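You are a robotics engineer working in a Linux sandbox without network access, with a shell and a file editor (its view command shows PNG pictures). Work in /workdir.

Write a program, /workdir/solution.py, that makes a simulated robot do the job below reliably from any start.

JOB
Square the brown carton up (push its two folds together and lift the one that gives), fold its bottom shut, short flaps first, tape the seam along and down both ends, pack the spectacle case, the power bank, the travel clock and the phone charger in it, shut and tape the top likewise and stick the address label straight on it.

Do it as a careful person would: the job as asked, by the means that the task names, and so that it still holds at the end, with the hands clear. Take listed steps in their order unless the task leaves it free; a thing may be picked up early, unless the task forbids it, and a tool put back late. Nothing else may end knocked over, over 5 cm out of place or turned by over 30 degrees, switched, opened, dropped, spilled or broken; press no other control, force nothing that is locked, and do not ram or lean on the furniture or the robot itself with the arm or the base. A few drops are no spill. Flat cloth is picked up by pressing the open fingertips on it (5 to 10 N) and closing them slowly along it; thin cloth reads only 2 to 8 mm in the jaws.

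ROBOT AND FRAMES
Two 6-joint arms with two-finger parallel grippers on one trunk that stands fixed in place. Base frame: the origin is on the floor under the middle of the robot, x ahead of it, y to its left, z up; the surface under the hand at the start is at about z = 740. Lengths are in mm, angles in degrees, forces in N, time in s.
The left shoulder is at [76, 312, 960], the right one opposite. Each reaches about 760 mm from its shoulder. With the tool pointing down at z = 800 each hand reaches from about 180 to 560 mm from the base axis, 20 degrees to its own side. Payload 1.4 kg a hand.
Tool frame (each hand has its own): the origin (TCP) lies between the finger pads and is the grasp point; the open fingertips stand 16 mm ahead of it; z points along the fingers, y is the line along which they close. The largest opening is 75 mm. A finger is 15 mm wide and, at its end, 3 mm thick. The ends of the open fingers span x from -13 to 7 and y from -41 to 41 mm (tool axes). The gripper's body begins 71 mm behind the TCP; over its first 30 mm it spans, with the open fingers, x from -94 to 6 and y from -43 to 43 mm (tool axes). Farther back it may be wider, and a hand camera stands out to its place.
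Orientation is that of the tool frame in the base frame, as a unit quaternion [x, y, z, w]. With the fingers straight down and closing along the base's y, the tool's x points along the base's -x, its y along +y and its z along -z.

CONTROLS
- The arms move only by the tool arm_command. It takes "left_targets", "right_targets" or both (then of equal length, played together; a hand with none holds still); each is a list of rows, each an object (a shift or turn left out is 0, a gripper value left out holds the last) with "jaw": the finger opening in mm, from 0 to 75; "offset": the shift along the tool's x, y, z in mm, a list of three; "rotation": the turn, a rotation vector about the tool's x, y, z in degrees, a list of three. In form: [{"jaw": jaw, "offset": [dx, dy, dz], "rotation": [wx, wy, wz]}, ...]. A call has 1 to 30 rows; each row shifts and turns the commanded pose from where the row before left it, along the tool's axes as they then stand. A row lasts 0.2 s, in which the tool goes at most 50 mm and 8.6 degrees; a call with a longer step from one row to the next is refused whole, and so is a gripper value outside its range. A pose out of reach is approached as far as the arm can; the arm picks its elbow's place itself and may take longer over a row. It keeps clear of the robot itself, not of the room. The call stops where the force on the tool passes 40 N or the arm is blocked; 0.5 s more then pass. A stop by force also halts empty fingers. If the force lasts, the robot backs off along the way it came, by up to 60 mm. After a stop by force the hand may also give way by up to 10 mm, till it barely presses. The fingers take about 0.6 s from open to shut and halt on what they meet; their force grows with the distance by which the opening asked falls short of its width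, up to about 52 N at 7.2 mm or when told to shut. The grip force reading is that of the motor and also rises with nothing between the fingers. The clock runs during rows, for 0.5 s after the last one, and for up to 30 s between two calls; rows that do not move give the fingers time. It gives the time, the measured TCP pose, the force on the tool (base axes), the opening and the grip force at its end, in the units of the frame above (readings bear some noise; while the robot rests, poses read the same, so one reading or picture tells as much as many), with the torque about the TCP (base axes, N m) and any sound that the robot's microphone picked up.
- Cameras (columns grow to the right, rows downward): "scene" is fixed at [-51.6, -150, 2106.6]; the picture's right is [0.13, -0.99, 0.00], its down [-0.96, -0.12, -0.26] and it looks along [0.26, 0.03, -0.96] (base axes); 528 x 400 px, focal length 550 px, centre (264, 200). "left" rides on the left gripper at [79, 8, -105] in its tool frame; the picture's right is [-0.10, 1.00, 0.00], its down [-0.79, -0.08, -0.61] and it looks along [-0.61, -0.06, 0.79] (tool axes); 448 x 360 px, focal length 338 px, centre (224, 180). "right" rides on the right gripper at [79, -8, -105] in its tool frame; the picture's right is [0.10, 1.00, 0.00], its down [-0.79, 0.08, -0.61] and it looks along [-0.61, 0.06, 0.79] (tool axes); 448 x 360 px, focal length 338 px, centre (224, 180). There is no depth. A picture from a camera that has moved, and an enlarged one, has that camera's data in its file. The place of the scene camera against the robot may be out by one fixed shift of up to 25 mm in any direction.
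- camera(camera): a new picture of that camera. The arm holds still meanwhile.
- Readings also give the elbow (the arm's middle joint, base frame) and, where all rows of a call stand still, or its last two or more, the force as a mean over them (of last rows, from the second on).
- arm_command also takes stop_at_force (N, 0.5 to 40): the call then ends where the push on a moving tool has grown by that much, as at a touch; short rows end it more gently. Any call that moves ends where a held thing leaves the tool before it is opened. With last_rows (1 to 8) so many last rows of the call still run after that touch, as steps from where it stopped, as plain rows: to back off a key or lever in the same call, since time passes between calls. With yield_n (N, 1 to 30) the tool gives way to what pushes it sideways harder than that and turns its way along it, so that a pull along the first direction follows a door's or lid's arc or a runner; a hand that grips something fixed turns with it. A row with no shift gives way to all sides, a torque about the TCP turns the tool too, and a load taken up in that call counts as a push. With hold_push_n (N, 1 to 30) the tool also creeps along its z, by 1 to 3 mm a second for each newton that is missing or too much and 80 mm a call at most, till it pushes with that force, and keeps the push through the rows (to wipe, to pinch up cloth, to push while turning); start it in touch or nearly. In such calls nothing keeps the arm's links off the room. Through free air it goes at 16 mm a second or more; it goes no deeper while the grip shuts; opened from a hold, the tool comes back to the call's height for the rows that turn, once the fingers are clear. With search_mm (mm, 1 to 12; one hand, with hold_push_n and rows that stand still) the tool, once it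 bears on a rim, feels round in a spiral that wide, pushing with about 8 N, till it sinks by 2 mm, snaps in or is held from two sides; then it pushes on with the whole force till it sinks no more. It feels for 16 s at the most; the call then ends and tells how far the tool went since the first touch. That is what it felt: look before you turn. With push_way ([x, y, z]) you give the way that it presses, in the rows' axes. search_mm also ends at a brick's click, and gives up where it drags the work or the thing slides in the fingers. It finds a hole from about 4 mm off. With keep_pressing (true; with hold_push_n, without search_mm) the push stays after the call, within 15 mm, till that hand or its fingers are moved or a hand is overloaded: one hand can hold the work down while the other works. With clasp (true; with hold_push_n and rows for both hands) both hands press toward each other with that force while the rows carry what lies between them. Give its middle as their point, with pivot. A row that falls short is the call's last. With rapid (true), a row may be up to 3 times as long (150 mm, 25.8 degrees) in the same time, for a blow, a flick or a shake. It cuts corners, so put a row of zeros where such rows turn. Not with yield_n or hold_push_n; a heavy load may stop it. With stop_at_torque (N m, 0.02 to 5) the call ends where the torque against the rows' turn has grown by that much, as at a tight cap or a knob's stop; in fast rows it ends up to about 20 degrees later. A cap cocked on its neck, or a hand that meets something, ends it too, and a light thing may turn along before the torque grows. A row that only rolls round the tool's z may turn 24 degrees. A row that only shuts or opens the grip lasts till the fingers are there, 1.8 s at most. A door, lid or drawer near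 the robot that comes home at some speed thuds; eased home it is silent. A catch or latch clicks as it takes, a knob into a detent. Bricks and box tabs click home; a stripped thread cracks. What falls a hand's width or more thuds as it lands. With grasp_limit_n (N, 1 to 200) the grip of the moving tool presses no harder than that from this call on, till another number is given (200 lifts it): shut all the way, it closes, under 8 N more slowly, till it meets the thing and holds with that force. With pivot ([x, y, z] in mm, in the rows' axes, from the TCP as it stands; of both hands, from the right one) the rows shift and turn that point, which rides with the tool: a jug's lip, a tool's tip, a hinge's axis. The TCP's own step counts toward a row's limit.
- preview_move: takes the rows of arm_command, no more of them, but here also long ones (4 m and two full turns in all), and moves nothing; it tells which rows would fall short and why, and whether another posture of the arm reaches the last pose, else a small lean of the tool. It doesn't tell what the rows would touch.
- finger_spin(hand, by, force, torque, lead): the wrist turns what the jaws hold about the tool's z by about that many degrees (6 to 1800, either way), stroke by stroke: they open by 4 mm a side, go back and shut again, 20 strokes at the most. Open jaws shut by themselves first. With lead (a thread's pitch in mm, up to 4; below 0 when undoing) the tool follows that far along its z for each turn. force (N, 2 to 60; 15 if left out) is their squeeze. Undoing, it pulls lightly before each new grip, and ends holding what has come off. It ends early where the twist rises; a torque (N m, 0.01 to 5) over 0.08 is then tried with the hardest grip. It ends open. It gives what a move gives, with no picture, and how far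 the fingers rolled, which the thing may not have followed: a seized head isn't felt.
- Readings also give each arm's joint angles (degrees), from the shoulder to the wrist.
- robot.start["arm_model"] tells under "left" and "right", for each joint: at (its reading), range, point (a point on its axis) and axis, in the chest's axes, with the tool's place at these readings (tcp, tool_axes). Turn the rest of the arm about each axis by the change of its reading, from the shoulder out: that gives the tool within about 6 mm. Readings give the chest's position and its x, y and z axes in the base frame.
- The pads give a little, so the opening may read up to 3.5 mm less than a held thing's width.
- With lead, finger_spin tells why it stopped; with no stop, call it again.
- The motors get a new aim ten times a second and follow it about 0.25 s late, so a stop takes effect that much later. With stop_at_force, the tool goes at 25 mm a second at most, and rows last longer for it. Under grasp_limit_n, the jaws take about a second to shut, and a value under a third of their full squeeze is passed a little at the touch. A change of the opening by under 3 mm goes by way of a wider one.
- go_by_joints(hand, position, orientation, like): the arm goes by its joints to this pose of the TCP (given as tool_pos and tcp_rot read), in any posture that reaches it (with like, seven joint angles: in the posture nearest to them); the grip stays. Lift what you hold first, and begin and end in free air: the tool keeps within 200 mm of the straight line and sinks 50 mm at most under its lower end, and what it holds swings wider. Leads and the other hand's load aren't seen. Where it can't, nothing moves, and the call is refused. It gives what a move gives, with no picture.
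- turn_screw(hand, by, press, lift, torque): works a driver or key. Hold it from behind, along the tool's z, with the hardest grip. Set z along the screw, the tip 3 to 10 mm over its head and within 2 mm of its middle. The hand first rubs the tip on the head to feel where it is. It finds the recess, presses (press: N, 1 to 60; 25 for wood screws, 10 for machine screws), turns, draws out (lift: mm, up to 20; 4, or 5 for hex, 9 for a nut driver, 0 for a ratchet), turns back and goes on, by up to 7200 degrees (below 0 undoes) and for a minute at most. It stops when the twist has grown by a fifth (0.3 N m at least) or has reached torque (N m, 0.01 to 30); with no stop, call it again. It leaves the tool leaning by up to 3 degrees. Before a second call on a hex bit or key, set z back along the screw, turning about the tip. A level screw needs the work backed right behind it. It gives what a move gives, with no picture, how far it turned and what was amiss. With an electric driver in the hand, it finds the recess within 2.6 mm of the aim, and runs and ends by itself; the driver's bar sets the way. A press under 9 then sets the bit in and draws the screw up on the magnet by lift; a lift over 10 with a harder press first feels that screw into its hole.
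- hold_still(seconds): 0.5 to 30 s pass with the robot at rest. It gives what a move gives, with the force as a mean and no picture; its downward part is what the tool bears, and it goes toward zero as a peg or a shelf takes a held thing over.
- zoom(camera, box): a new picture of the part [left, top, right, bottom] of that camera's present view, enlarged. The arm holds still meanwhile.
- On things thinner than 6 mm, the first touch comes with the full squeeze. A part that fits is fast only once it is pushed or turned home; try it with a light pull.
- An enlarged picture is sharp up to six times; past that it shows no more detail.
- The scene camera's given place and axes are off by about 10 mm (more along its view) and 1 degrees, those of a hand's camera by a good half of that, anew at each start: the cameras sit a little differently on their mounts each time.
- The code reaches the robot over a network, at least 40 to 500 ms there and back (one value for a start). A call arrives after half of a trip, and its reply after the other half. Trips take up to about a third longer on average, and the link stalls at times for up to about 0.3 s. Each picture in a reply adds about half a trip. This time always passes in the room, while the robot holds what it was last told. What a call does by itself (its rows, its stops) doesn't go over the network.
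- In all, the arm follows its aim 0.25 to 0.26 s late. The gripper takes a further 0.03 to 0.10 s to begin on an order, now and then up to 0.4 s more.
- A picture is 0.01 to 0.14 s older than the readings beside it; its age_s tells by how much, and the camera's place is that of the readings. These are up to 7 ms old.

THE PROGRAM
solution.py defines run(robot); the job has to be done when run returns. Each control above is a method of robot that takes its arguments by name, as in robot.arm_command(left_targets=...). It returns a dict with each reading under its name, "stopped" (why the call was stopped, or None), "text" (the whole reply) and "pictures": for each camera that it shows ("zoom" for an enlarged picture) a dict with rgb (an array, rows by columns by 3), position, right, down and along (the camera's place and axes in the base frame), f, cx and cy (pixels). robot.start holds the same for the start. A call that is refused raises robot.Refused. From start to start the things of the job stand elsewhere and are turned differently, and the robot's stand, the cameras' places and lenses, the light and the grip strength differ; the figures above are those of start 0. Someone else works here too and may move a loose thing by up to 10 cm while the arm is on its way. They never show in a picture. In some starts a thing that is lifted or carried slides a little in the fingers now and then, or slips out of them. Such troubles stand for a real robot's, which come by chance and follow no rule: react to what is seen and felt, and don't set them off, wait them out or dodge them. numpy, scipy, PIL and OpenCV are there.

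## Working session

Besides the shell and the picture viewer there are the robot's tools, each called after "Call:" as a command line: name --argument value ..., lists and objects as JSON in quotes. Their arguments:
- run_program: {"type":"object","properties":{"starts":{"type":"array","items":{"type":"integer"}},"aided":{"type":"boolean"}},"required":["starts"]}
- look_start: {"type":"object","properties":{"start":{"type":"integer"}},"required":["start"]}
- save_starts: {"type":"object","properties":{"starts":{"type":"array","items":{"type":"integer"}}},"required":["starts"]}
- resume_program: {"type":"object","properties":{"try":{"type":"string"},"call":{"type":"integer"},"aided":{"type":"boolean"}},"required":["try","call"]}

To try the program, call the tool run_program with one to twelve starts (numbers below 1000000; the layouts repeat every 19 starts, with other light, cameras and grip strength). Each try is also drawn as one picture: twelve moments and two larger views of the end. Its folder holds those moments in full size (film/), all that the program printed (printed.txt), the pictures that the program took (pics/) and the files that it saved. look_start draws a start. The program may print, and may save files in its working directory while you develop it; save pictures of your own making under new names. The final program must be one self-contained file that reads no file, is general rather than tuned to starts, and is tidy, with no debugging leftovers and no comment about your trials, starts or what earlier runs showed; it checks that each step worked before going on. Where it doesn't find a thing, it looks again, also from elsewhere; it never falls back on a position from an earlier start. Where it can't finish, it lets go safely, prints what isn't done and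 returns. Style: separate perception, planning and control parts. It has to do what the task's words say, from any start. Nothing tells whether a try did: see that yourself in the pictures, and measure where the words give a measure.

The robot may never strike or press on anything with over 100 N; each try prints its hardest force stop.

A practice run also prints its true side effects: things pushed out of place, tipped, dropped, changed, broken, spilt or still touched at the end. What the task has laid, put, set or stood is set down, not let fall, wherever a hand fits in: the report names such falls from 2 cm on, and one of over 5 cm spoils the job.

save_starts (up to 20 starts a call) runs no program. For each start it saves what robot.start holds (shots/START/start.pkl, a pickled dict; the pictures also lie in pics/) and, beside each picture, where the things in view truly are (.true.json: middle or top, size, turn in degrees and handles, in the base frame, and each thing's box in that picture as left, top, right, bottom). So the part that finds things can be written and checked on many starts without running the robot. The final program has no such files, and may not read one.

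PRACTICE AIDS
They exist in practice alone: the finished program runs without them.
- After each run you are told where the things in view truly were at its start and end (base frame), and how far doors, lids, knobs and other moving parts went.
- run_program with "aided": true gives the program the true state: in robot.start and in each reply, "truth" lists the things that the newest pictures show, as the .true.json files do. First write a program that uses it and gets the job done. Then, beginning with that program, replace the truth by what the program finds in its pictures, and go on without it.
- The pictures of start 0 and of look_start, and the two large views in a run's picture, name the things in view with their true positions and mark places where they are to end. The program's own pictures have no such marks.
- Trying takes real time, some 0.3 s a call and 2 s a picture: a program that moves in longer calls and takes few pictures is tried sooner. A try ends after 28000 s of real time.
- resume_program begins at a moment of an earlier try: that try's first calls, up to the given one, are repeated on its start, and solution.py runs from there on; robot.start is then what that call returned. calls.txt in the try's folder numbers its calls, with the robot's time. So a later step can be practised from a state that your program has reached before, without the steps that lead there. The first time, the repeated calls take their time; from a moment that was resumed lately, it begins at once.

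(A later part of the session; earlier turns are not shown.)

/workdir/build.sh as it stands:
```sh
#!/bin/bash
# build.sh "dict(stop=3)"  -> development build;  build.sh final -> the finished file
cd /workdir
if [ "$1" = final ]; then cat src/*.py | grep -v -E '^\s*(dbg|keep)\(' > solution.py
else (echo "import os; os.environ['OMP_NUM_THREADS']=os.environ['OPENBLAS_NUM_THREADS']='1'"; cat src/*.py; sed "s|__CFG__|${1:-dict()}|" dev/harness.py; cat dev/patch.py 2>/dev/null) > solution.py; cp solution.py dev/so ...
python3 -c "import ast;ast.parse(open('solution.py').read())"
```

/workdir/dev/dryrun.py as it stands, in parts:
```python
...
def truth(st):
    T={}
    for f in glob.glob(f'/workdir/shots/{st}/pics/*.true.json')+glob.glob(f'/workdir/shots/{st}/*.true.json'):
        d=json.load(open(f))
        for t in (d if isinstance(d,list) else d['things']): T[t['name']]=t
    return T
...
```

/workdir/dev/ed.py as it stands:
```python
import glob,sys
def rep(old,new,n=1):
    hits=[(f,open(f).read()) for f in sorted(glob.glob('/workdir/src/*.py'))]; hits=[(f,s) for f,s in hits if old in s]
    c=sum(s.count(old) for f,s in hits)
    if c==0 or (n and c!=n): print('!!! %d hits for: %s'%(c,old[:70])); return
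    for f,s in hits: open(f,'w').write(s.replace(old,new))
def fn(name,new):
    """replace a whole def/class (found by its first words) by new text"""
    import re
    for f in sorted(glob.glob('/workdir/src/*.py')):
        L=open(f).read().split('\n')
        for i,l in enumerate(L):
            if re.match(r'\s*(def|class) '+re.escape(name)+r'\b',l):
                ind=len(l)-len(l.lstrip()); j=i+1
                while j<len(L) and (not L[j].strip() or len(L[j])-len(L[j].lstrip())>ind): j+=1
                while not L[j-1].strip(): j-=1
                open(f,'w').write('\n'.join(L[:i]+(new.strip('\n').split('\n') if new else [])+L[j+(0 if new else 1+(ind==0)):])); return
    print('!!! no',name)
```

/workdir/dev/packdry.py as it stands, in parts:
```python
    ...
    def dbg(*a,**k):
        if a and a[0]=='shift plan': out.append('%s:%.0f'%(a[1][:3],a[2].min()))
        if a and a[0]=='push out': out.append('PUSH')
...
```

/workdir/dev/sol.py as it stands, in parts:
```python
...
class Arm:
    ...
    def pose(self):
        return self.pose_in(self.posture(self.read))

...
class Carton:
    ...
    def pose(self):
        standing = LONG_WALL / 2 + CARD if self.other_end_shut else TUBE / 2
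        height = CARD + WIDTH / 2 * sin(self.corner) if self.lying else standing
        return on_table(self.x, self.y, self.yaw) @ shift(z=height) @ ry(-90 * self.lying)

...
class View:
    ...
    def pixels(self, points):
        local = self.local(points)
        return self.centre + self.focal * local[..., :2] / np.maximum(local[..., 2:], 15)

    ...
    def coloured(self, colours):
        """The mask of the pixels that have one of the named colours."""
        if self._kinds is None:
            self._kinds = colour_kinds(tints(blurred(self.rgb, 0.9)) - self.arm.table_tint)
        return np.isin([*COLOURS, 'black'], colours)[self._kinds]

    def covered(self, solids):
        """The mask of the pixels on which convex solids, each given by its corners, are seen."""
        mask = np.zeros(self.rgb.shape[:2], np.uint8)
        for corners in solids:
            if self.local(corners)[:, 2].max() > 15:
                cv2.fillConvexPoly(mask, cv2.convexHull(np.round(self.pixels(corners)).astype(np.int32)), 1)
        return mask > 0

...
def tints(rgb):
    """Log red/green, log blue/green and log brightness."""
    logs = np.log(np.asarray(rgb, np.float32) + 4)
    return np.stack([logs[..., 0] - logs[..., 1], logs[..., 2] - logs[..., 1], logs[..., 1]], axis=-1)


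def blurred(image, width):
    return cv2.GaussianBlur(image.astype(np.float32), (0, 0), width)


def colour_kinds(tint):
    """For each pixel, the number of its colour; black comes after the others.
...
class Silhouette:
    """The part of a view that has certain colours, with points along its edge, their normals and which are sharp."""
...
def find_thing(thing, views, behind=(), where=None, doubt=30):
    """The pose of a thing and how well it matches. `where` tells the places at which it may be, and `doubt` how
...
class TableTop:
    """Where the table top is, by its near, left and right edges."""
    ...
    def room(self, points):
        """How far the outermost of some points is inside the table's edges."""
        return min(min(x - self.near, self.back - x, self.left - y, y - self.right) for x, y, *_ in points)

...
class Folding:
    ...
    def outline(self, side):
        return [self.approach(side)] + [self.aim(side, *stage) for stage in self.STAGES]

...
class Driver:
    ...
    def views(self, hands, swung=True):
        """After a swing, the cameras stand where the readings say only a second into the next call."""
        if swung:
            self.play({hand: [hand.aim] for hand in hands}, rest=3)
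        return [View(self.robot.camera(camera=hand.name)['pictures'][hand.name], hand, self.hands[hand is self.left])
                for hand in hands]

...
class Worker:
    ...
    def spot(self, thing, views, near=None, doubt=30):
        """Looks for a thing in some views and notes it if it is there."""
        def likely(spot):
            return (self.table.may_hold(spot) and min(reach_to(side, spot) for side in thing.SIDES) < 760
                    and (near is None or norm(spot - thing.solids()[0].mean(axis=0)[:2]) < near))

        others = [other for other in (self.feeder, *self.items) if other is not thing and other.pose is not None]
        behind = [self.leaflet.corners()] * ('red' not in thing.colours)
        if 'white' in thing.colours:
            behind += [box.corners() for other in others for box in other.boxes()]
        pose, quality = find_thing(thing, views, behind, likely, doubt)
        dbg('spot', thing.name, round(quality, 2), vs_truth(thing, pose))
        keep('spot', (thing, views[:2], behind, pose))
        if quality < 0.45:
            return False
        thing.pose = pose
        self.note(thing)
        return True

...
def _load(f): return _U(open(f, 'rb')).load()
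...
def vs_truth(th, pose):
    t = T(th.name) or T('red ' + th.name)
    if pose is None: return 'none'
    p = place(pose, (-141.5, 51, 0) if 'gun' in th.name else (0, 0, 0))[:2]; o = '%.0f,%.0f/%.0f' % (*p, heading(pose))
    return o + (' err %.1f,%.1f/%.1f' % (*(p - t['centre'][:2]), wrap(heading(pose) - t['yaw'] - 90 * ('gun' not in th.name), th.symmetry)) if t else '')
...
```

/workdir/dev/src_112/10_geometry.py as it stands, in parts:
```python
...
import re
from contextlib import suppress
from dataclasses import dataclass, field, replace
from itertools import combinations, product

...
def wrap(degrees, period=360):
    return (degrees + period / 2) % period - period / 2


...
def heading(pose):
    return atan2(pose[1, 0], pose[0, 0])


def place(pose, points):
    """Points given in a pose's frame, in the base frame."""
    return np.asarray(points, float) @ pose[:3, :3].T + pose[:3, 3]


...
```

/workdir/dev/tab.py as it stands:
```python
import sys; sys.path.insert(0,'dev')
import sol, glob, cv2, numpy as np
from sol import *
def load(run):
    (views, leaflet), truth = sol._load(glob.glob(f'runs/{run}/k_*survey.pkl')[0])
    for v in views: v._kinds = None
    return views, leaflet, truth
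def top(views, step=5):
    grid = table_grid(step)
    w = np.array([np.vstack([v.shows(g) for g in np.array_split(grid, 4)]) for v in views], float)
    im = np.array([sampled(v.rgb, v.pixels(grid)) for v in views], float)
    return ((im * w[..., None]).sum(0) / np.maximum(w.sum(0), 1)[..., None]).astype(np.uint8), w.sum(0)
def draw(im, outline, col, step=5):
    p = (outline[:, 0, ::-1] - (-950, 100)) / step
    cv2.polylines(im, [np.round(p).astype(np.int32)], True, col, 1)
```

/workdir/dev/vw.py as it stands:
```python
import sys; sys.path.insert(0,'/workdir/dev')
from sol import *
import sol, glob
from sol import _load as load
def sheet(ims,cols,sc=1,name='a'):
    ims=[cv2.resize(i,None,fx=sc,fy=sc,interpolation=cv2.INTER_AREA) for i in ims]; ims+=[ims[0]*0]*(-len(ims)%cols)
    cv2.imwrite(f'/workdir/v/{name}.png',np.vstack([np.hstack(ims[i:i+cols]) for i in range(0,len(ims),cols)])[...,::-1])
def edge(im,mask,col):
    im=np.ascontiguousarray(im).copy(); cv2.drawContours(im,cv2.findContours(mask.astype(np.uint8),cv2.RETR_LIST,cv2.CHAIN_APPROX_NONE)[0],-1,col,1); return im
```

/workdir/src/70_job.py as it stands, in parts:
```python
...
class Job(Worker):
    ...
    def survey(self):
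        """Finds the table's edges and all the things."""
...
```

```bash
cd /workdir && sed -n '/^def patches_with/,/^class TableTop/p' src/45_finding.py; sed -n '/^def find_thing/,/^def find_carton/p' src/45_finding.py | head -90; grep -n "^def \|^class " src/45_finding.py
```

```text
def patches_with(mask, seeds):
    """Those patches of a mask that hold some of the seed pixels."""
    count, labels = cv2.connectedComponents(mask.astype(np.uint8))
    return mask & (np.bincount(labels[seeds], minlength=count) > 12)[labels]


def filled(mask, convex=True):
    """The mask with each of its patches made convex, or else just freed of holes."""
    solid = np.zeros(mask.shape, np.uint8)
    for contour in cv2.findContours(mask.astype(np.uint8), cv2.RETR_EXTERNAL, cv2.CHAIN_APPROX_SIMPLE)[0]:
        cv2.fillPoly(solid, [cv2.convexHull(contour) if convex else contour], 1)
    return solid > 0


def outward(mask, rows, columns):
    """The normals of a mask's edge at some of its pixels."""
    slopes = np.gradient(blurred(mask, 2.5))
    return -unit(np.column_stack([slopes[1][rows, columns], slopes[0][rows, columns]]))


def cross_sections(image, rows, columns, normals, steps):
    """An image's colours at some steps from pixels along their normals."""
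    pixels = np.column_stack([columns, rows])[:, None] + steps[:, None] * normals[:, None]
    return sampled(image, pixels) if len(rows) else np.zeros((0, len(steps), 3))


class Silhouette:
    """The part of a view that has certain colours, with points along its edge, their normals and which are sharp."""

    COARSE = 4

    def __init__(self, view, colours, behind=(), convex=True):
        self.view = view
        self.hidden = view.hidden | grown(view.covered(behind), 4)
        mask = view.coloured(colours) & ~self.hidden
        if colours[0] in TINGED:
            mask = patches_with(mask | view.coloured(TINGED[colours[0]]) & ~self.hidden, mask)
        mask = ~grown(~grown(~grown(~mask, 1), 3), 2)
        self.mask = mask if 'card' in colours else filled(mask, convex)
        votes = (2.0 * self.mask - 1) * ~self.hidden
        self.votes = cv2.resize(votes, None, fx=1 / self.COARSE, fy=1 / self.COARSE, interpolation=cv2.INTER_AREA)
        self.points, self.normals, self.sharp = self._edge(grown(mask, 2) & ~grown(self.hidden, 4))

    def _edge(self, usable):
        usable[:4] = usable[-4:] = usable[:, :4] = usable[:, -4:] = False
        rows, columns = np.nonzero(self.mask & grown(~self.mask, 1) & usable)
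        rows, columns = rows[(rows + columns // 2) % 2 == 0], columns[(rows + columns // 2) % 2 == 0]
        normals, steps = outward(self.mask, rows, columns), np.arange(-3.5, 4, 0.5)
        across = cross_sections(self.view.rgb.astype(np.float32), rows, columns, normals, steps)
        change = norm(across[:, 2:] - across[:, :-2], axis=2) ** 4 + 1e-6
        points = np.column_stack([columns, rows]) + normals * (change @ steps[1:-1] / change.sum(axis=1))[:, None]
        sharp = np.abs(np.log((across[:, :4].mean(axis=1) + 4) / (across[:, -4:].mean(axis=1) + 4))).max(axis=1) > 0.09
        return points, normals, sharp

    def blobs(self, height, area):
        """Where, at a height, the patches lie that are not much smaller or larger than an area."""
        _, _, stats, centres = cv2.connectedComponentsWithStats(self.mask.astype(np.uint8))
        places = self.view.at_height(centres[1:], height)
        sizes = stats[1:, cv2.CC_STAT_AREA] * (self.view.local(places)[:, 2] / self.view.focal) ** 2
        return places[(sizes > 0.25 * area) & (sizes < 2.5 * area), :2]

    def overlap(self, solids):
        """The area of the solids' picture that has the colours, less that which has not."""
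        canvas = np.zeros(self.votes.shape, np.uint8)
        for corners in solids:
            pixels = (self.view.pixels(corners) + 0.5) / self.COARSE - 0.5
            cv2.fillConvexPoly(canvas, cv2.convexHull(np.round(16 * pixels).astype(np.int32)), 1, shift=4)
        return self.votes[canvas > 0].sum()

    def offsets(self, solids):
        """How far each edge point lies outside the solids' outline in mm, and whether it faces the same way."""
        offsets, alike = np.full(len(self.points), np.inf), np.zeros(len(self.points), bool)
        for corners in solids:
            pixels = self.view.pixels(corners)
            hull = pixels[cv2.convexHull(pixels.astype(np.float32), returnPoints=False)[:, 0]]
            normals = unit((np.roll(hull, -1, axis=0) - hull) @ [[0, -1], [1, 0]])
            outside = self.points @ normals.T - (hull * normals).sum(axis=1)
            own = outside.max(axis=1)
            alike = np.where(own < offsets, (normals[outside.argmax(axis=1)] * self.normals).sum(axis=1) > 0.8, alike)
            offsets = np.minimum(offsets, own)
        return offsets * norm(self.view.local(solids[0].mean(axis=0))) / self.view.focal, alike

    def support(self, solids):
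        """For each pixel in view on the solids' outline, how far the picture and the silhouette have an edge there."""
        inside = self.view.covered(solids)
        rows, columns = np.nonzero(inside & grown(~inside, 1) & ~grown(self.hidden, 6))
        logs = np.log(blurred(self.view.rgb, 1.2) + 12)
        across = cross_sections(logs, rows, columns, outward(inside, rows, columns), np.arange(-5, 6))
        in_picture = np.abs(across[:, 3:] - across[:, :-3]).max(axis=(1, 2)) > 0.1
        return 0.7 * in_picture + 0.3 * (grown(self.mask, 4) & grown(~self.mask, 4))[rows, columns]

    def tally(self, solids, mask=None):
        """Counts of pixels: coloured and all within the solids' picture, then the same in a band round it."""
        inside = self.view.covered(solids)
        band = grown(inside, 9) & ~grown(inside, 2)
        return [(part & ~self.hidden & kind).sum() for part in (inside, band)
                for kind in (self.mask if mask is None else mask, True)]


def outline_quality(silhouettes, solids):
    """The share of the solids' outline in view along which an edge is seen."""
    support = np.concatenate([silhouette.support(solids) for silhouette in silhouettes])
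    return support.sum() / (len(support) + 30)


def match_quality(silhouettes, solids):
    """1 where the solids just cover coloured patches with sharp edges, 0 or less where they have nothing to do with them."""
    coloured, inside, spilt, band = np.sum([silhouette.tally(solids) for silhouette in silhouettes], axis=0)
    sharp = np.concatenate([one.sharp[np.abs(one.offsets(solids)[0]) < 6] for one in silhouettes])
    return (coloured / (inside + 100) - spilt / (band + 20)) * min(sharp.sum() / (0.6 * len(sharp) + 5), 1)


def fit_outline(silhouettes, solids_for, start, spread, scales=(8, 5, 3, 2, 1.5, 1.5)):
    """The values, near a start, for which the outline of the solids lies on the silhouettes' edges."""
    def residuals(values):
        solids = solids_for(values)
        offsets, alike = map(np.concatenate, zip(*[silhouette.offsets(solids) for silhouette in silhouettes]))
        return offsets, 0.1 * alike
    return robust_fit(residuals, vec(*start), vec(*spread), scales)


def setting_quality(silhouettes, solids, colours):
    """1 where a good part of what lies round the solids has certain colours."""
    _, _, coloured, band = np.sum([one.tally(solids, one.view.coloured(colours)) for one in silhouettes], axis=0)
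    return min(coloured / (0.2 * band + 1), 1)


def find_thing(thing, views, behind=(), where=None, doubt=30):
    """The pose of a thing and how well it matches. `where` tells the places at which it may be, and `doubt` how
    far its pose as known so far may be out if it has not been moved."""
    silhouettes = [Silhouette(view, thing.colours, behind, convex=not thing.SET_IN) for view in views]
    main = thing.parts[0]
    spots = np.vstack([silhouette.blobs(TABLE + main[:, 2].mean(), np.ptp(main, axis=0)[:2].prod())
                       for silhouette in silhouettes])
    spots = [spot for number, spot in enumerate(spots)
             if (where is None or where(spot)) and not (norm(spots[:number] - spot, axis=1) < 8).any()]

    def pose_for(values):
        return on_table(*values) @ shift(*-main.mean(axis=0)[:2])

    def solids_for(values):
        return thing.solids(pose_for(values))

    def seeing(values):
        return [one for one in silhouettes if max(one.view.shows(part).mean() for part in solids_for(values)) > 0.25]

    def fitted(start, spread):
        values = fit_outline(seeing(start), solids_for, start, (spread,) * 3)
        quality = match_quality(seeing(start), solids_for(values))
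        return values, quality * (setting_quality(seeing(start), solids_for(values), thing.SET_IN) if thing.SET_IN else 1)

    matches = [(None, 0.0)]
    known = None if thing.pose is None else vec(*thing.solids()[0].mean(axis=0)[:2], heading(thing.pose))
    if known is not None and seeing(known):
        values, quality = fitted(known, doubt)
        matches.append((pose_for(values), quality * (1.2 if abs(values[2] - known[2]) < 15 else 1)))
    nearly_square = thing.size[0] < 1.6 * thing.size[1] and thing.symmetry > 90
    for spot in spots:
        witnesses = seeing((*spot, 0))
        start = max((vec(*spot, yaw) for yaw in range(-thing.symmetry // 2, thing.symmetry // 2, 10)),
                    key=lambda values: sum(one.overlap(solids_for(values)) for one in witnesses))
        for turned in filter(seeing, [start, vec(*spot, wrap(start[2] + 90, thing.symmetry))][:1 + nearly_square]):
            values, quality = fitted(turned, 30)
            if all(any((view.covered([part]) & ~view.hidden).sum() > 300 for view in views) for part in solids_for(values)):
                matches.append((pose_for(values), quality))
    return max(matches, key=lambda match: match[1])


def find_carton(expected, views, loose=(), roam=60):
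    """The carton near where it is expected, and how well it matches. `loose` gives the spread of further values:
    the angle between its walls, then those of its flaps."""
    silhouettes = [Silhouette(view, ('card', 'orange')) for view in views]
    start = vec(expected.x, expected.y, expected.yaw, expected.corner, *expected.flaps)

    def carton_for(values):
        x, y, yaw, corner, *flaps = np.r_[values, start[len(values):]]
        return replace(expected, x=x, y=y, yaw=yaw, corner=corner, flaps=tuple(flaps))

    shape = carton_for((0, 0, 0)).solids()

    def mismatch(values):
        solids = [place(shift(*values[:2]) @ rz(values[2]), corners) for corners in shape]
        return -sum(silhouette.overlap(solids) for silhouette in silhouettes)

    rough, _ = descend(mismatch, start[:3], vec(roam, roam, roam / 5), 250, np.random.default_rng(0))
    results = []
    for first in (start[:3], rough):
        values = fit_outline(silhouettes, lambda values: carton_for(values).solids(),
                             np.r_[first, start[3:3 + len(loose)]], (30, 30, 10, *loose), (14, 10, 7, 5, 3, 2, 1.5, 1.5))
        results.append((carton_for(values), outline_quality(silhouettes, carton_for(values).solids())))
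    return max(results, key=lambda result: result[1])


def taped_share(views, carton):
    """The share that differs from the card on both sides, of the seam or of its way down an end, whichever is least."""
    stretches = [(UP, [(y, 0) for y in np.linspace(-0.45, 0.45, 20) * LENGTH])]
    stretches += [((0, side, 0), [(side * (LENGTH / 2 + CARD), -z) for z in range(14, 34, 3)]) for side in (-1, 1)]
    across = np.add.outer((-50, 0, 50), np.linspace(-10, 10, 9)).ravel()
    shares = []
    for normal, places in stretches:
        points = place(carton.top, [[(x, y, z) for x in across] for y, z in places])
        seen, taped = np.zeros(len(points), bool), np.zeros(len(points), bool)
        for view in views:
            if unit(view.pose[:3, 3] - points[0, 0]) @ along(carton.top, *normal) > 0.2:
                bands = tints(sampled(cv2.blur(view.rgb, (3, 3)), view.pixels(points))).reshape(len(points), 3, -1, 3)
                contrast = norm(np.diff(np.median(bands, axis=2), axis=1), axis=-1).min(axis=1)
                shown = view.shows(points).all(axis=1)
                seen, taped = seen | shown, taped | shown & (contrast > 0.07)
        shares.append(taped.sum() / max(seen.sum(), 3))
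    return min(shares)


def seen_share(views, corners, colours):
    """The largest share of a solid's picture that one of the views shows in certain colours."""
    colours = (*colours, *TINGED.get(colours[0], ()))
    parts = [(view, view.covered([corners])) for view in views]
    return max((filled(view.coloured(colours) & part) & ~view.hidden).sum() / (part.sum() + 100) for view, part in parts)


class TableTop:
def find_thing(thing, views, behind=(), where=None, doubt=30):
    """The pose of a thing and how well it matches. `where` tells the places at which it may be, and `doubt` how
    far its pose as known so far may be out if it has not been moved."""
    silhouettes = [Silhouette(view, thing.colours, behind, convex=not thing.SET_IN) for view in views]
    main = thing.parts[0]
    spots = np.vstack([silhouette.blobs(TABLE + main[:, 2].mean(), np.ptp(main, axis=0)[:2].prod())
                       for silhouette in silhouettes])
    spots = [spot for number, spot in enumerate(spots)
             if (where is None or where(spot)) and not (norm(spots[:number] - spot, axis=1) < 8).any()]

    def pose_for(values):
        return on_table(*values) @ shift(*-main.mean(axis=0)[:2])

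    def solids_for(values):
        return thing.solids(pose_for(values))

    def seeing(values):
        return [one for one in silhouettes if max(one.view.shows(part).mean() for part in solids_for(values)) > 0.25]

    def fitted(start, spread):
        values = fit_outline(seeing(start), solids_for, start, (spread,) * 3)
        quality = match_quality(seeing(start), solids_for(values))
        return values, quality * (setting_quality(seeing(start), solids_for(values), thing.SET_IN) if thing.SET_IN else 1)

    matches = [(None, 0.0)]
    known = None if thing.pose is None else vec(*thing.solids()[0].mean(axis=0)[:2], heading(thing.pose))
    if known is not None and seeing(known):
        values, quality = fitted(known, doubt)
        matches.append((pose_for(values), quality * (1.2 if abs(values[2] - known[2]) < 15 else 1)))
    nearly_square = thing.size[0] < 1.6 * thing.size[1] and thing.symmetry > 90
    for spot in spots:
        witnesses = seeing((*spot, 0))
        start = max((vec(*spot, yaw) for yaw in range(-thing.symmetry // 2, thing.symmetry // 2, 10)),
                    key=lambda values: sum(one.overlap(solids_for(values)) for one in witnesses))
        for turned in filter(seeing, [start, vec(*spot, wrap(start[2] + 90, thing.symmetry))][:1 + nearly_square]):
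            values, quality = fitted(turned, 30)
            if all(any((view.covered([part]) & ~view.hidden).sum() > 300 for view in views) for part in solids_for(values)):
                matches.append((pose_for(values), quality))
    return max(matches, key=lambda match: match[1])


def find_carton(expected, views, loose=(), roam=60):
8:def tints(rgb):
14:def blurred(image, width):
18:def colour_kinds(tint):
33:def sampled(image, pixels):
37:def table_grid(step=10):
42:def table_tint(views):
50:def patches_with(mask, seeds):
56:def filled(mask, convex=True):
64:def outward(mask, rows, columns):
70:def cross_sections(image, rows, columns, normals, steps):
76:class Silhouette:
149:def outline_quality(silhouettes, solids):
155:def match_quality(silhouettes, solids):
162:def fit_outline(silhouettes, solids_for, start, spread, scales=(8, 5, 3, 2, 1.5, 1.5)):
171:def setting_quality(silhouettes, solids, colours):
177:def find_thing(thing, views, behind=(), where=None, doubt=30):
218:def find_carton(expected, views, loose=(), roam=60):
243:def taped_share(views, carton):
262:def seen_share(views, corners, colours):
269:class TableTop:
```

```bash
cd /workdir && dev/py <<'EOF'
import cv2, numpy as np
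ims=[];ks=[]
pal=np.array([(120,200,230),(40,90,150),(150,150,150),(255,255,255),(0,140,255),(0,0,255),(90,0,130),(255,0,0),(0,200,0),(20,40,80),(0,0,0)],np.uint8)
for k in (587,590,593):
    (th, views, behind, pose), truth = sol._load(f'runs/112_start143/k_{k:04d}_spot.pkl')
    v=views[0]; v.coloured(('white',))
    s=sol.Silhouette(v,th.colours,behind)
    im=pal[v._kinds]; im[s.hidden]//=2
    ims.append(v.rgb[...,::-1]); ks.append(im)
    c=v.pixels(np.array(truth['phone charger']['centre'])+(0,0,12)).astype(int)
    print(c, np.round(100*np.median((sol.tints(v.rgb)-v.arm.table_tint)[c[1]-8:c[1]+8,c[0]-8:c[0]+8].reshape(-1,3),0)), np.round(100*np.median((sol.tints(v.rgb)-v.arm.table_tint)[(v._kinds==0)&~v.hidden],0)), v.arm.table_tint*100)
cv2.imwrite('v/a.png', np.vstack([np.hstack(ims),np.hstack(ks)]))
EOF
```

```text
[207 119] [-13.  17. -80.] [ -2.  -1. -98.] [ 18.7 -34.5 525.7]
[216 136] [-17.  27. -13.] [  -1.   -2. -101.] [ 18.7 -34.5 525.7]
[216  99] [-18.  28.  -2.] [  0.  -1. -79.] [ 18.7 -34.5 525.7]
```

View /workdir/v/a.png

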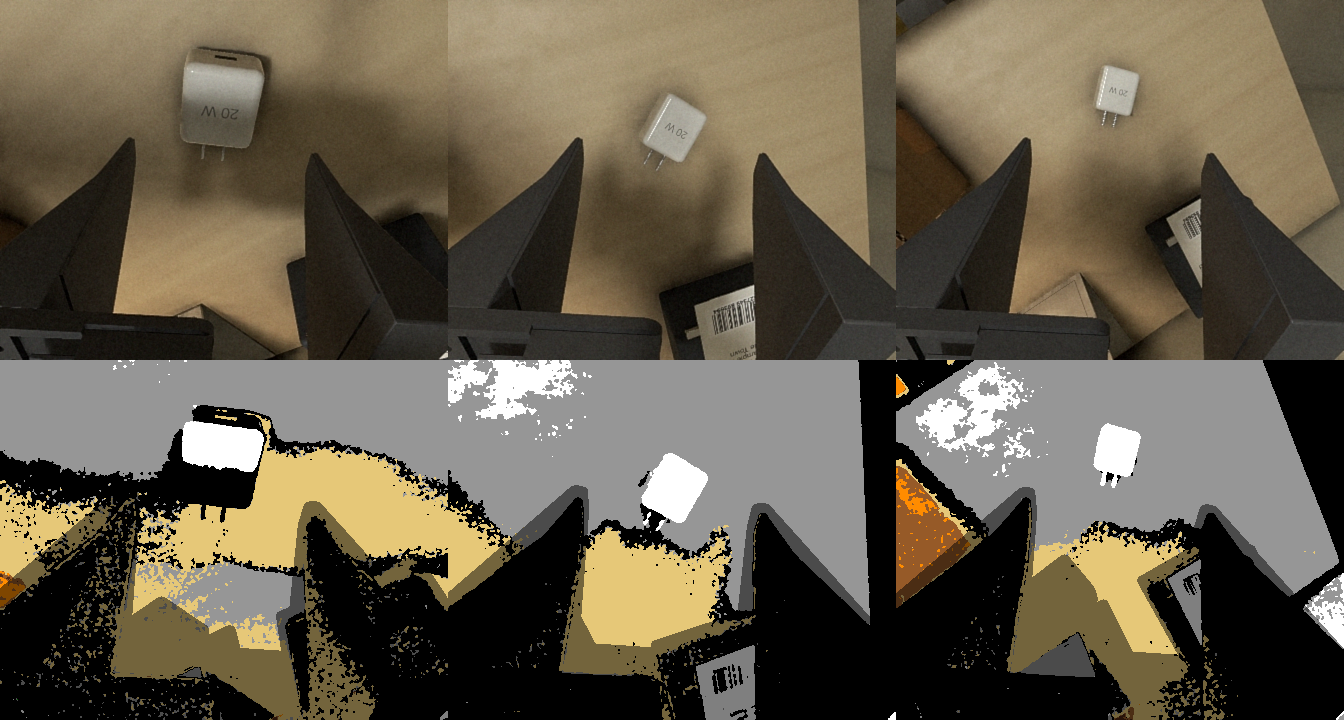

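```bash
cd /workdir && head -22 src/10_geometry.py && python3 - <<'EOF'
import sys; sys.path.insert(0,'dev')
from ed import *
rep('''    def covered(self, solids):''','''    def evenly_lit(self):
        """A copy whose colours are judged against the table round each pixel, as the light differs from place to place."""
        view, tint = copy(self), tints(blurred(self.rgb, 0.9))
        for _ in range(2):
            table = (view.coloured(('table', 'grey')) & ~self.hidden)[..., None] + 1e-4
            view._kinds = colour_kinds(tint - blurred(tint * table, 25) / blurred(table, 25)[..., None])
        return view

    def covered(self, solids):''')
rep("from contextlib import suppress\n","from contextlib import suppress\nfrom copy import copy\n")
EOF
./build.sh "dict()"; cat > /tmp/t3.py <<'EOF'
import sys,time,re; sys.path.insert(0,'dev')
from tab import *
part=int(sys.argv[1]); out=[]
for d in sorted(glob.glob('runs/1*_start*'))[part::2]:
    try: log=open(d+'/log.txt').read()
    except: continue
    for m in list(re.finditer(r'# (\d+) spot phone charger',log))[1:]:
        try: (th, views, behind, pose), truth = sol._load(f'{d}/k_{int(m[1]):04d}_spot.pkl')
        except Exception as e: continue
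        if th.name!='phone charger' or len(views)>1: continue
        for v in views: v._kinds=None
        t=np.array(truth['phone charger']['centre'][:2]); r=[]
        where=lambda s: norm(s-th.pose[:2,3])<200
        for vs in (views,[v.evenly_lit() for v in views]):
            p,q=find_thing(th,vs,behind,where)
            r+= [q, 999 if p is None else norm(p[:2,3]-t), 999 if p is None else abs(wrap(heading(p)-truth['phone charger']['yaw']-90,180))]
        out.append((d[5:],int(m[1]),*r))
import pickle; pickle.dump(out,open(f'/tmp/o{part}.pkl','wb'))
EOF
time (python3 /tmp/t3.py 0 & python3 /tmp/t3.py 1; wait); python3 - <<'EOF'
import pickle,numpy as np
o=pickle.load(open('/tmp/o0.pkl','rb'))+pickle.load(open('/tmp/o1.pkl','rb'))
print(len(o))
def kind(q,e,a): return 'miss' if q<0.45 else 'ok' if e<16 and a<12 else 'turn' if e<16 else 'FALSE'
from collections import Counter
print(Counter((kind(*x[2:5]),kind(*x[5:8])) for x in o))
for x in o:
    if (kind(*x[2:5]),kind(*x[5:8]))!=('ok','ok'): print(x[0],x[1],'%.2f %.0f %.0f | %.2f %.0f %.0f'%x[2:])
EOF
```

```text
"""Squares up a flat carton, shuts and tapes its bottom, packs it, shuts and tapes its top and labels it.

The parts, in order: geometry, models of the robot and the things, perception, planning, control, the job.
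Lengths are in mm, angles in degrees, forces in N. A pose is a 4 x 4 matrix in the base frame.
"""
import re
from contextlib import suppress
from dataclasses import dataclass, field, replace
from itertools import combinations, product

import cv2
import numpy as np
from numpy.linalg import inv, norm
from scipy.optimize import minimize
from scipy.sparse.csgraph import dijkstra
from scipy.spatial.distance import cdist
from scipy.spatial.transform import Rotation


class Setback(Exception):
    """A step did not work out."""

351
Counter({('ok', 'ok'): 279, ('miss', 'ok'): 27, ('FALSE', 'FALSE'): 15, ('FALSE', 'ok'): 12, ('turn', 'ok'): 6, ('ok', 'turn'): 4, ('miss', 'miss'): 3, ('turn', 'turn'): 2, ('turn', 'FALSE'): 1, ('ok', 'FALSE'): 1, ('miss', 'turn'): 1})
100_start4 519 0.88 17 1 | 1.08 14 1
105_start2 434 1.14 16 1 | 1.04 16 1
105_start2 438 1.07 17 0 | 1.07 16 1
105_start2 450 1.17 19 0 | 1.04 18 1
105_start2 454 1.08 18 0 | 1.05 17 1
107_start36 100 0.92 18 2 | 1.01 7 0
107_start39 565 1.02 18 0 | 1.03 18 0
107_start39 571 0.71 26 3 | 0.76 25 2
107_start39 577 0.89 16 90 | 0.81 14 0
107_start39 587 0.83 18 88 | 0.83 18 88
107_start39 590 0.81 17 90 | 0.82 17 89
107_start39 599 0.83 15 90 | 0.84 15 90
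107_start39 613 0.83 16 90 | 0.83 16 90
107_start39 622 0.81 16 90 | 0.83 16 90
107_start39 633 0.85 17 90 | 0.86 17 90
107_start39 645 0.84 17 90 | 0.84 17 90
107_start39 648 0.96 12 0 | 0.82 16 89
108_start64 520 0.11 8 1 | 1.04 7 0
108_start69 515 0.08 1 1 | 1.00 1 0
108_start69 518 0.29 41 0 | 0.97 3 2
108_start69 521 0.00 999 999 | 0.97 3 1
108_start69 524 0.00 999 999 | 0.96 3 1
108_start69 527 0.00 999 999 | 0.97 2 2
110_start112 96 0.96 18 0 | 0.92 9 2
110_start114 491 1.10 20 1 | 1.07 16 2
110_start114 497 0.87 18 1 | 1.03 17 1
110_start118 438 1.07 17 2 | 1.06 18 2
110_start127 596 0.67 13 88 | 0.53 19 1
110_start136 98 0.21 13 0 | 0.98 9 0
112_start131 500 1.06 12 0 | 0.90 5 89
112_start131 520 0.93 13 2 | 0.75 6 85
112_start143 587 0.35 112 8 | 1.07 6 0
112_start143 590 0.00 999 999 | 0.93 13 4
112_start143 593 0.00 999 999 | 0.94 11 1
112_start143 596 0.00 999 999 | 0.97 10 3
112_start143 599 0.00 999 999 | 0.94 12 1
112_start143 631 0.49 114 56 | 1.03 6 0
112_start143 634 0.00 999 999 | 0.00 999 999
112_start143 637 0.00 999 999 | 0.00 999 999
112_start143 640 0.00 999 999 | 0.73 4 4
112_start143 643 0.05 140 58 | 0.81 5 9
100_start3 105 0.40 14 1 | 0.98 7 0
100_start5 453 0.03 5 2 | 0.99 5 0
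101_start11 500 0.93 7 0 | 0.86 0 86
101_start3 104 0.39 13 0 | 0.99 6 1
105_start3 106 0.40 15 0 | 0.97 8 1
106_start15 481 0.57 6 51 | 0.96 10 0
106_start22 107 0.32 5 37 | 0.99 12 0
106_start22 509 0.81 17 1 | 1.01 9 0
106_start22 516 0.42 18 24 | 1.02 11 0
107_start38 550 1.06 16 1 | 1.12 16 2
107_start38 558 0.92 16 3 | 1.08 16 5
107_start42 474 1.14 19 0 | 1.12 18 0
107_start44 114 0.93 13 90 | 0.94 11 1
108_start60 568 0.59 26 0 | 0.99 6 0
110_start108 508 1.01 18 0 | 0.96 18 0
110_start115 478 0.61 19 1 | 0.94 19 1
110_start115 499 0.44 12 0 | 0.99 12 0
110_start115 502 0.23 13 7 | 0.96 11 1
110_start115 505 0.06 20 6 | 0.98 11 0
110_start115 508 0.00 999 999 | 0.99 12 1
110_start115 511 0.00 999 999 | 1.15 11 1
110_start117 109 0.53 11 32 | 0.81 9 6
110_start129 468 0.52 21 90 | 0.87 5 1
112_start142 451 0.76 19 2 | 1.04 7 0
112_start144 481 0.47 9 90 | 1.07 3 0
112_start144 484 0.36 7 79 | 0.82 8 6
112_start144 487 0.23 8 74 | 0.82 9 4
112_start144 490 0.23 7 89 | 0.84 14 90
112_start144 493 0.00 999 999 | 0.40 193 40
112_start155 109 0.46 13 54 | 0.97 8 1
112_start155 565 0.61 10 69 | 0.90 4 0
real	0m33.834s
user	0m58.959s
sys	0m5.190s
```

```bash
cd /workdir && python3 - <<'EOF'
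import sys; sys.path.insert(0,'dev')
from ed import *
rep('''        pose, quality = find_thing(thing, views, behind, likely, doubt)
''','''        matches = [find_thing(thing, views, behind, likely, doubt)]
        if 'white' in thing.colours and thing in self.items:
            matches.append(find_thing(thing, [view.evenly_lit() for view in views], behind, likely, doubt))
        dbg('matches', *['%.2f %s' % (match[1], vs_truth(thing, match[0])) for match in matches]) if matches[1:] else 0
        pose, quality = max(matches, key=lambda match: match[1])
''')
EOF
./build.sh "dict()"; sed -n 1,60p dev/packdry.py
```

```text
# packdry.py runs : make_room and the hand-overs from a saved state_2, kinematically
import sys; sys.path.insert(0,'/workdir/dev')
from vw import *
for run in sys.argv[1:]:
    job=sol._load(f'/workdir/runs/{run}/state_2.pkl')[0]; d=job.driver; out=[]; want=[0]
    def dbg(*a,**k):
        if a and a[0]=='shift plan': out.append('%s:%.0f'%(a[1][:3],a[2].min()))
        if a and a[0]=='push out': out.append('PUSH')
    sol.dbg=dbg; sol.keep=lambda *a:0
    def play(tracks,rest=0):
        for aims in zip(*tracks.values()):
            for h,a in zip(tracks,aims):
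                h.command=h.command_for(a); h.read=h.command-h.effort/STIFFNESS-h.lag
                if a.jaw is not None: h.width=h.jaw=a.jaw
    d.play=play; d.get_in_step=lambda h:0; d.wait=lambda s:0; d.views=lambda h,**k:[None]; d.settle=lambda *a,**k:0
    def grip(h,o): h.width=o or want[0]; h.aim=replace(h.aim,jaw=None); want[0]=0; return h.width
    d.grip=grip
    def spot(th,*a,**k): want[0]=th.width-1.5; job.note(th); return True
    job.spot=spot; sol.find_carton=lambda e,*a,**k:(e,1); sol.seen_share=lambda *a:1
    sd=job.set_down; lf=job.lift
    def set_down(h,t,g,p): sd(h,t,g,p); out.append('%s>%.0f,%.0f/%.0f'%(h.name[0],*t.pose[:2,3],heading(t.pose)))
    def lift(h,t,g):
        lf(h,t,g)
        if h is job.right: out.append('elb%.0f;'%h.read[2])
    job.set_down=set_down; job.lift=lift; job.planner.table=job.table; job.lay_out(); t0=time.process_time()
    try:
        job.make_room(); out.append('|'); job.note(job.stationed(job.carton,lying=False,other_end_shut=True,flaps=UPRIGHT))
        for it in job.items: job.pack(it)
    except Setback as e: out.append('FAIL %s'%e)
    print(run,int(run.split('start')[1])%19,'edge %.0f'%job.table.outline[:,0,0].min(),*out,'cpu %.0f'%(time.process_time()-t0),flush=True)
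```

```bash
cd /workdir && python3 - <<'EOF'
s=open('dev/packdry.py').read()
s=s.replace("    def spot(th","""    (views,_),truth=sol._load(glob.glob(f'/workdir/runs/{run}/k_*survey.pkl')[0]); job.table=TableTop(views,job.table.back)
    c=job.items[3]; c.pose=None; job.spot(c,views); out.append('chg err %.0f/%.0f'%(norm(c.pose[:2,3]-truth['phone charger']['centre'][:2]),wrap(heading(c.pose)-truth['phone charger']['yaw']-90,180)))
    def spot(th""").replace("import sys;","import sys,glob;").replace("job.table.outline[:,0,0].min()","job.table.near").replace("'%s>%.0f,%.0f/%.0f'%(h.name[0],*t.pose[:2,3],heading(t.pose))","'%s>%.0f,%.0f[%.0f]'%(h.name[0],*t.pose[:2,3],job.table.room([t.pose[:,3]]))").replace("        if h is job.right: out.append('elb%.0f;'%h.read[2])\n","")
open('dev/packdry.py','w').write(s)
EOF
(timeout 560 python3 dev/packdry.py 112_start141 112_start145 112_start131 110_start115 108_start71 107_start43 110_start127 112_start143 110_start118 > /tmp/p0.txt 2>&1 & timeout 560 python3 dev/packdry.py 112_start155 108_start57 110_start113 110_start129 107_start44 107_start35 112_start140 112_start142 112_start144 112_start135 > /tmp/p1.txt 2>&1; wait); cat /tmp/p0.txt /tmp/p1.txt
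```

```text
112_start141 8 edge 160 chg err 13/0 spe:0 l>306,215[146] pow:3 l>233,324[56] | spe:0 l>300,70[140] pow:0 l>320,69[160] tra:0 l>320,68[160] pho:0 l>300,70[140] cpu 55
112_start145 12 edge 310 chg err 8/4 pow:1 l>450,221[99] | spe:2 l>373,101[63] pow:1 l>380,71[70] tra:1 l>380,70[70] pho:48 PUSH pho:48 PUSH pho:48 l>372,94[62] cpu 152
112_start131 17 edge 260 chg err 10/-1 pho:30 PUSH pho:30 PUSH pho:30 l>431,142[171] pow:2 l>309,215[49] | spe:0 l>330,70[70] pow:0 l>330,70[70] tra:0 l>330,70[70] pho:0 l>330,70[70] cpu 116
110_start115 1 edge 260 chg err 7/2 pow:2 l>306,223[46] tra:2 l>548,206[64] | spe:0 l>330,70[70] pow:0 l>330,70[70] tra:0 l>329,78[69] pho:1 l>330,70[70] cpu 37
108_start71 14 edge 160 chg err 3/-0 tra:7 l>421,339[81] pow:4 l>508,370[50] | spe:1 l>306,107[146] pow:0 l>295,74[135] tra:0 l>323,64[163] pho:0 l>301,100[141] cpu 88
107_start43 5 edge 260 chg err 10/2 pow:2 l>310,270[50] | spe:0 l>337,71[77] pow:0 l>355,68[95] tra:0 l>330,70[70] pho:0 l>330,70[70] cpu 28
110_start127 13 edge 260 chg err 10/2 tra:1 l>330,248[70] pow:1 l>449,248[72] | spe:0 l>333,68[73] pow:0 l>330,70[70] tra:0 l>330,70[70] pho:5 l>330,69[70] cpu 34
112_start155 3 edge 310 chg err 6/1 spe:0 l>390,190[80] pho:4 l>478,101[168] tra:4 l>359,277[43] | spe:2 l>366,113[56] pow:2 l>372,70[62] tra:1 l>380,71[70] pho:2 l>367,68[57] cpu 93
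108_start57 0 edge 160 chg err 17/2 spe:0 l>330,220[150] tra:11 PUSH tra:11 PUSH tra:11 l>330,307[63] pow:1 l>452,303[67] | spe:0 l>331,75[171] pow:0 l>330,70[170] tra:0 l>330,70[170] pho:1 l>328,70[168] cpu 137
110_start113 18 edge 160 chg err 15/1 tra:0 l>330,190[170] pow:4 l>428,157[128] | spe:0 l>300,70[140] pow:0 l>330,71[170] pho:0 l>326,74[166] cpu 39
110_start129 15 edge 170 chg err 6/-0 pow:2 l>470,201[69] tra:11 l>354,73[184] | spe:1 l>276,98[106] pow:1 l>274,120[104] pho:0 l>305,72[135] cpu 51
107_start44 6 edge 260 chg err 10/1 tra:0 l>390,280[90] pow:1 l>479,191[179] pho:1 l>482,303[67] | spe:0 l>333,73[73] pow:0 l>330,70[70] tra:0 l>330,70[70] pho:0 l>330,70[70] cpu 31
107_start35 16 edge 170 chg err 12/2 pow:112 PUSH pow:112 PUSH pow:112 l>417,249[71] | spe:0 l>301,72[131] pow:0 l>330,70[160] tra:0 l>330,70[160] pho:0 l>330,70[160] cpu 117
```

```bash
cd /workdir && cp -r src dev/src_115 && ./build.sh "dict()" && python3 -c "import ast;ast.parse(open('solution.py').read())"
```

```text
(no output)
```

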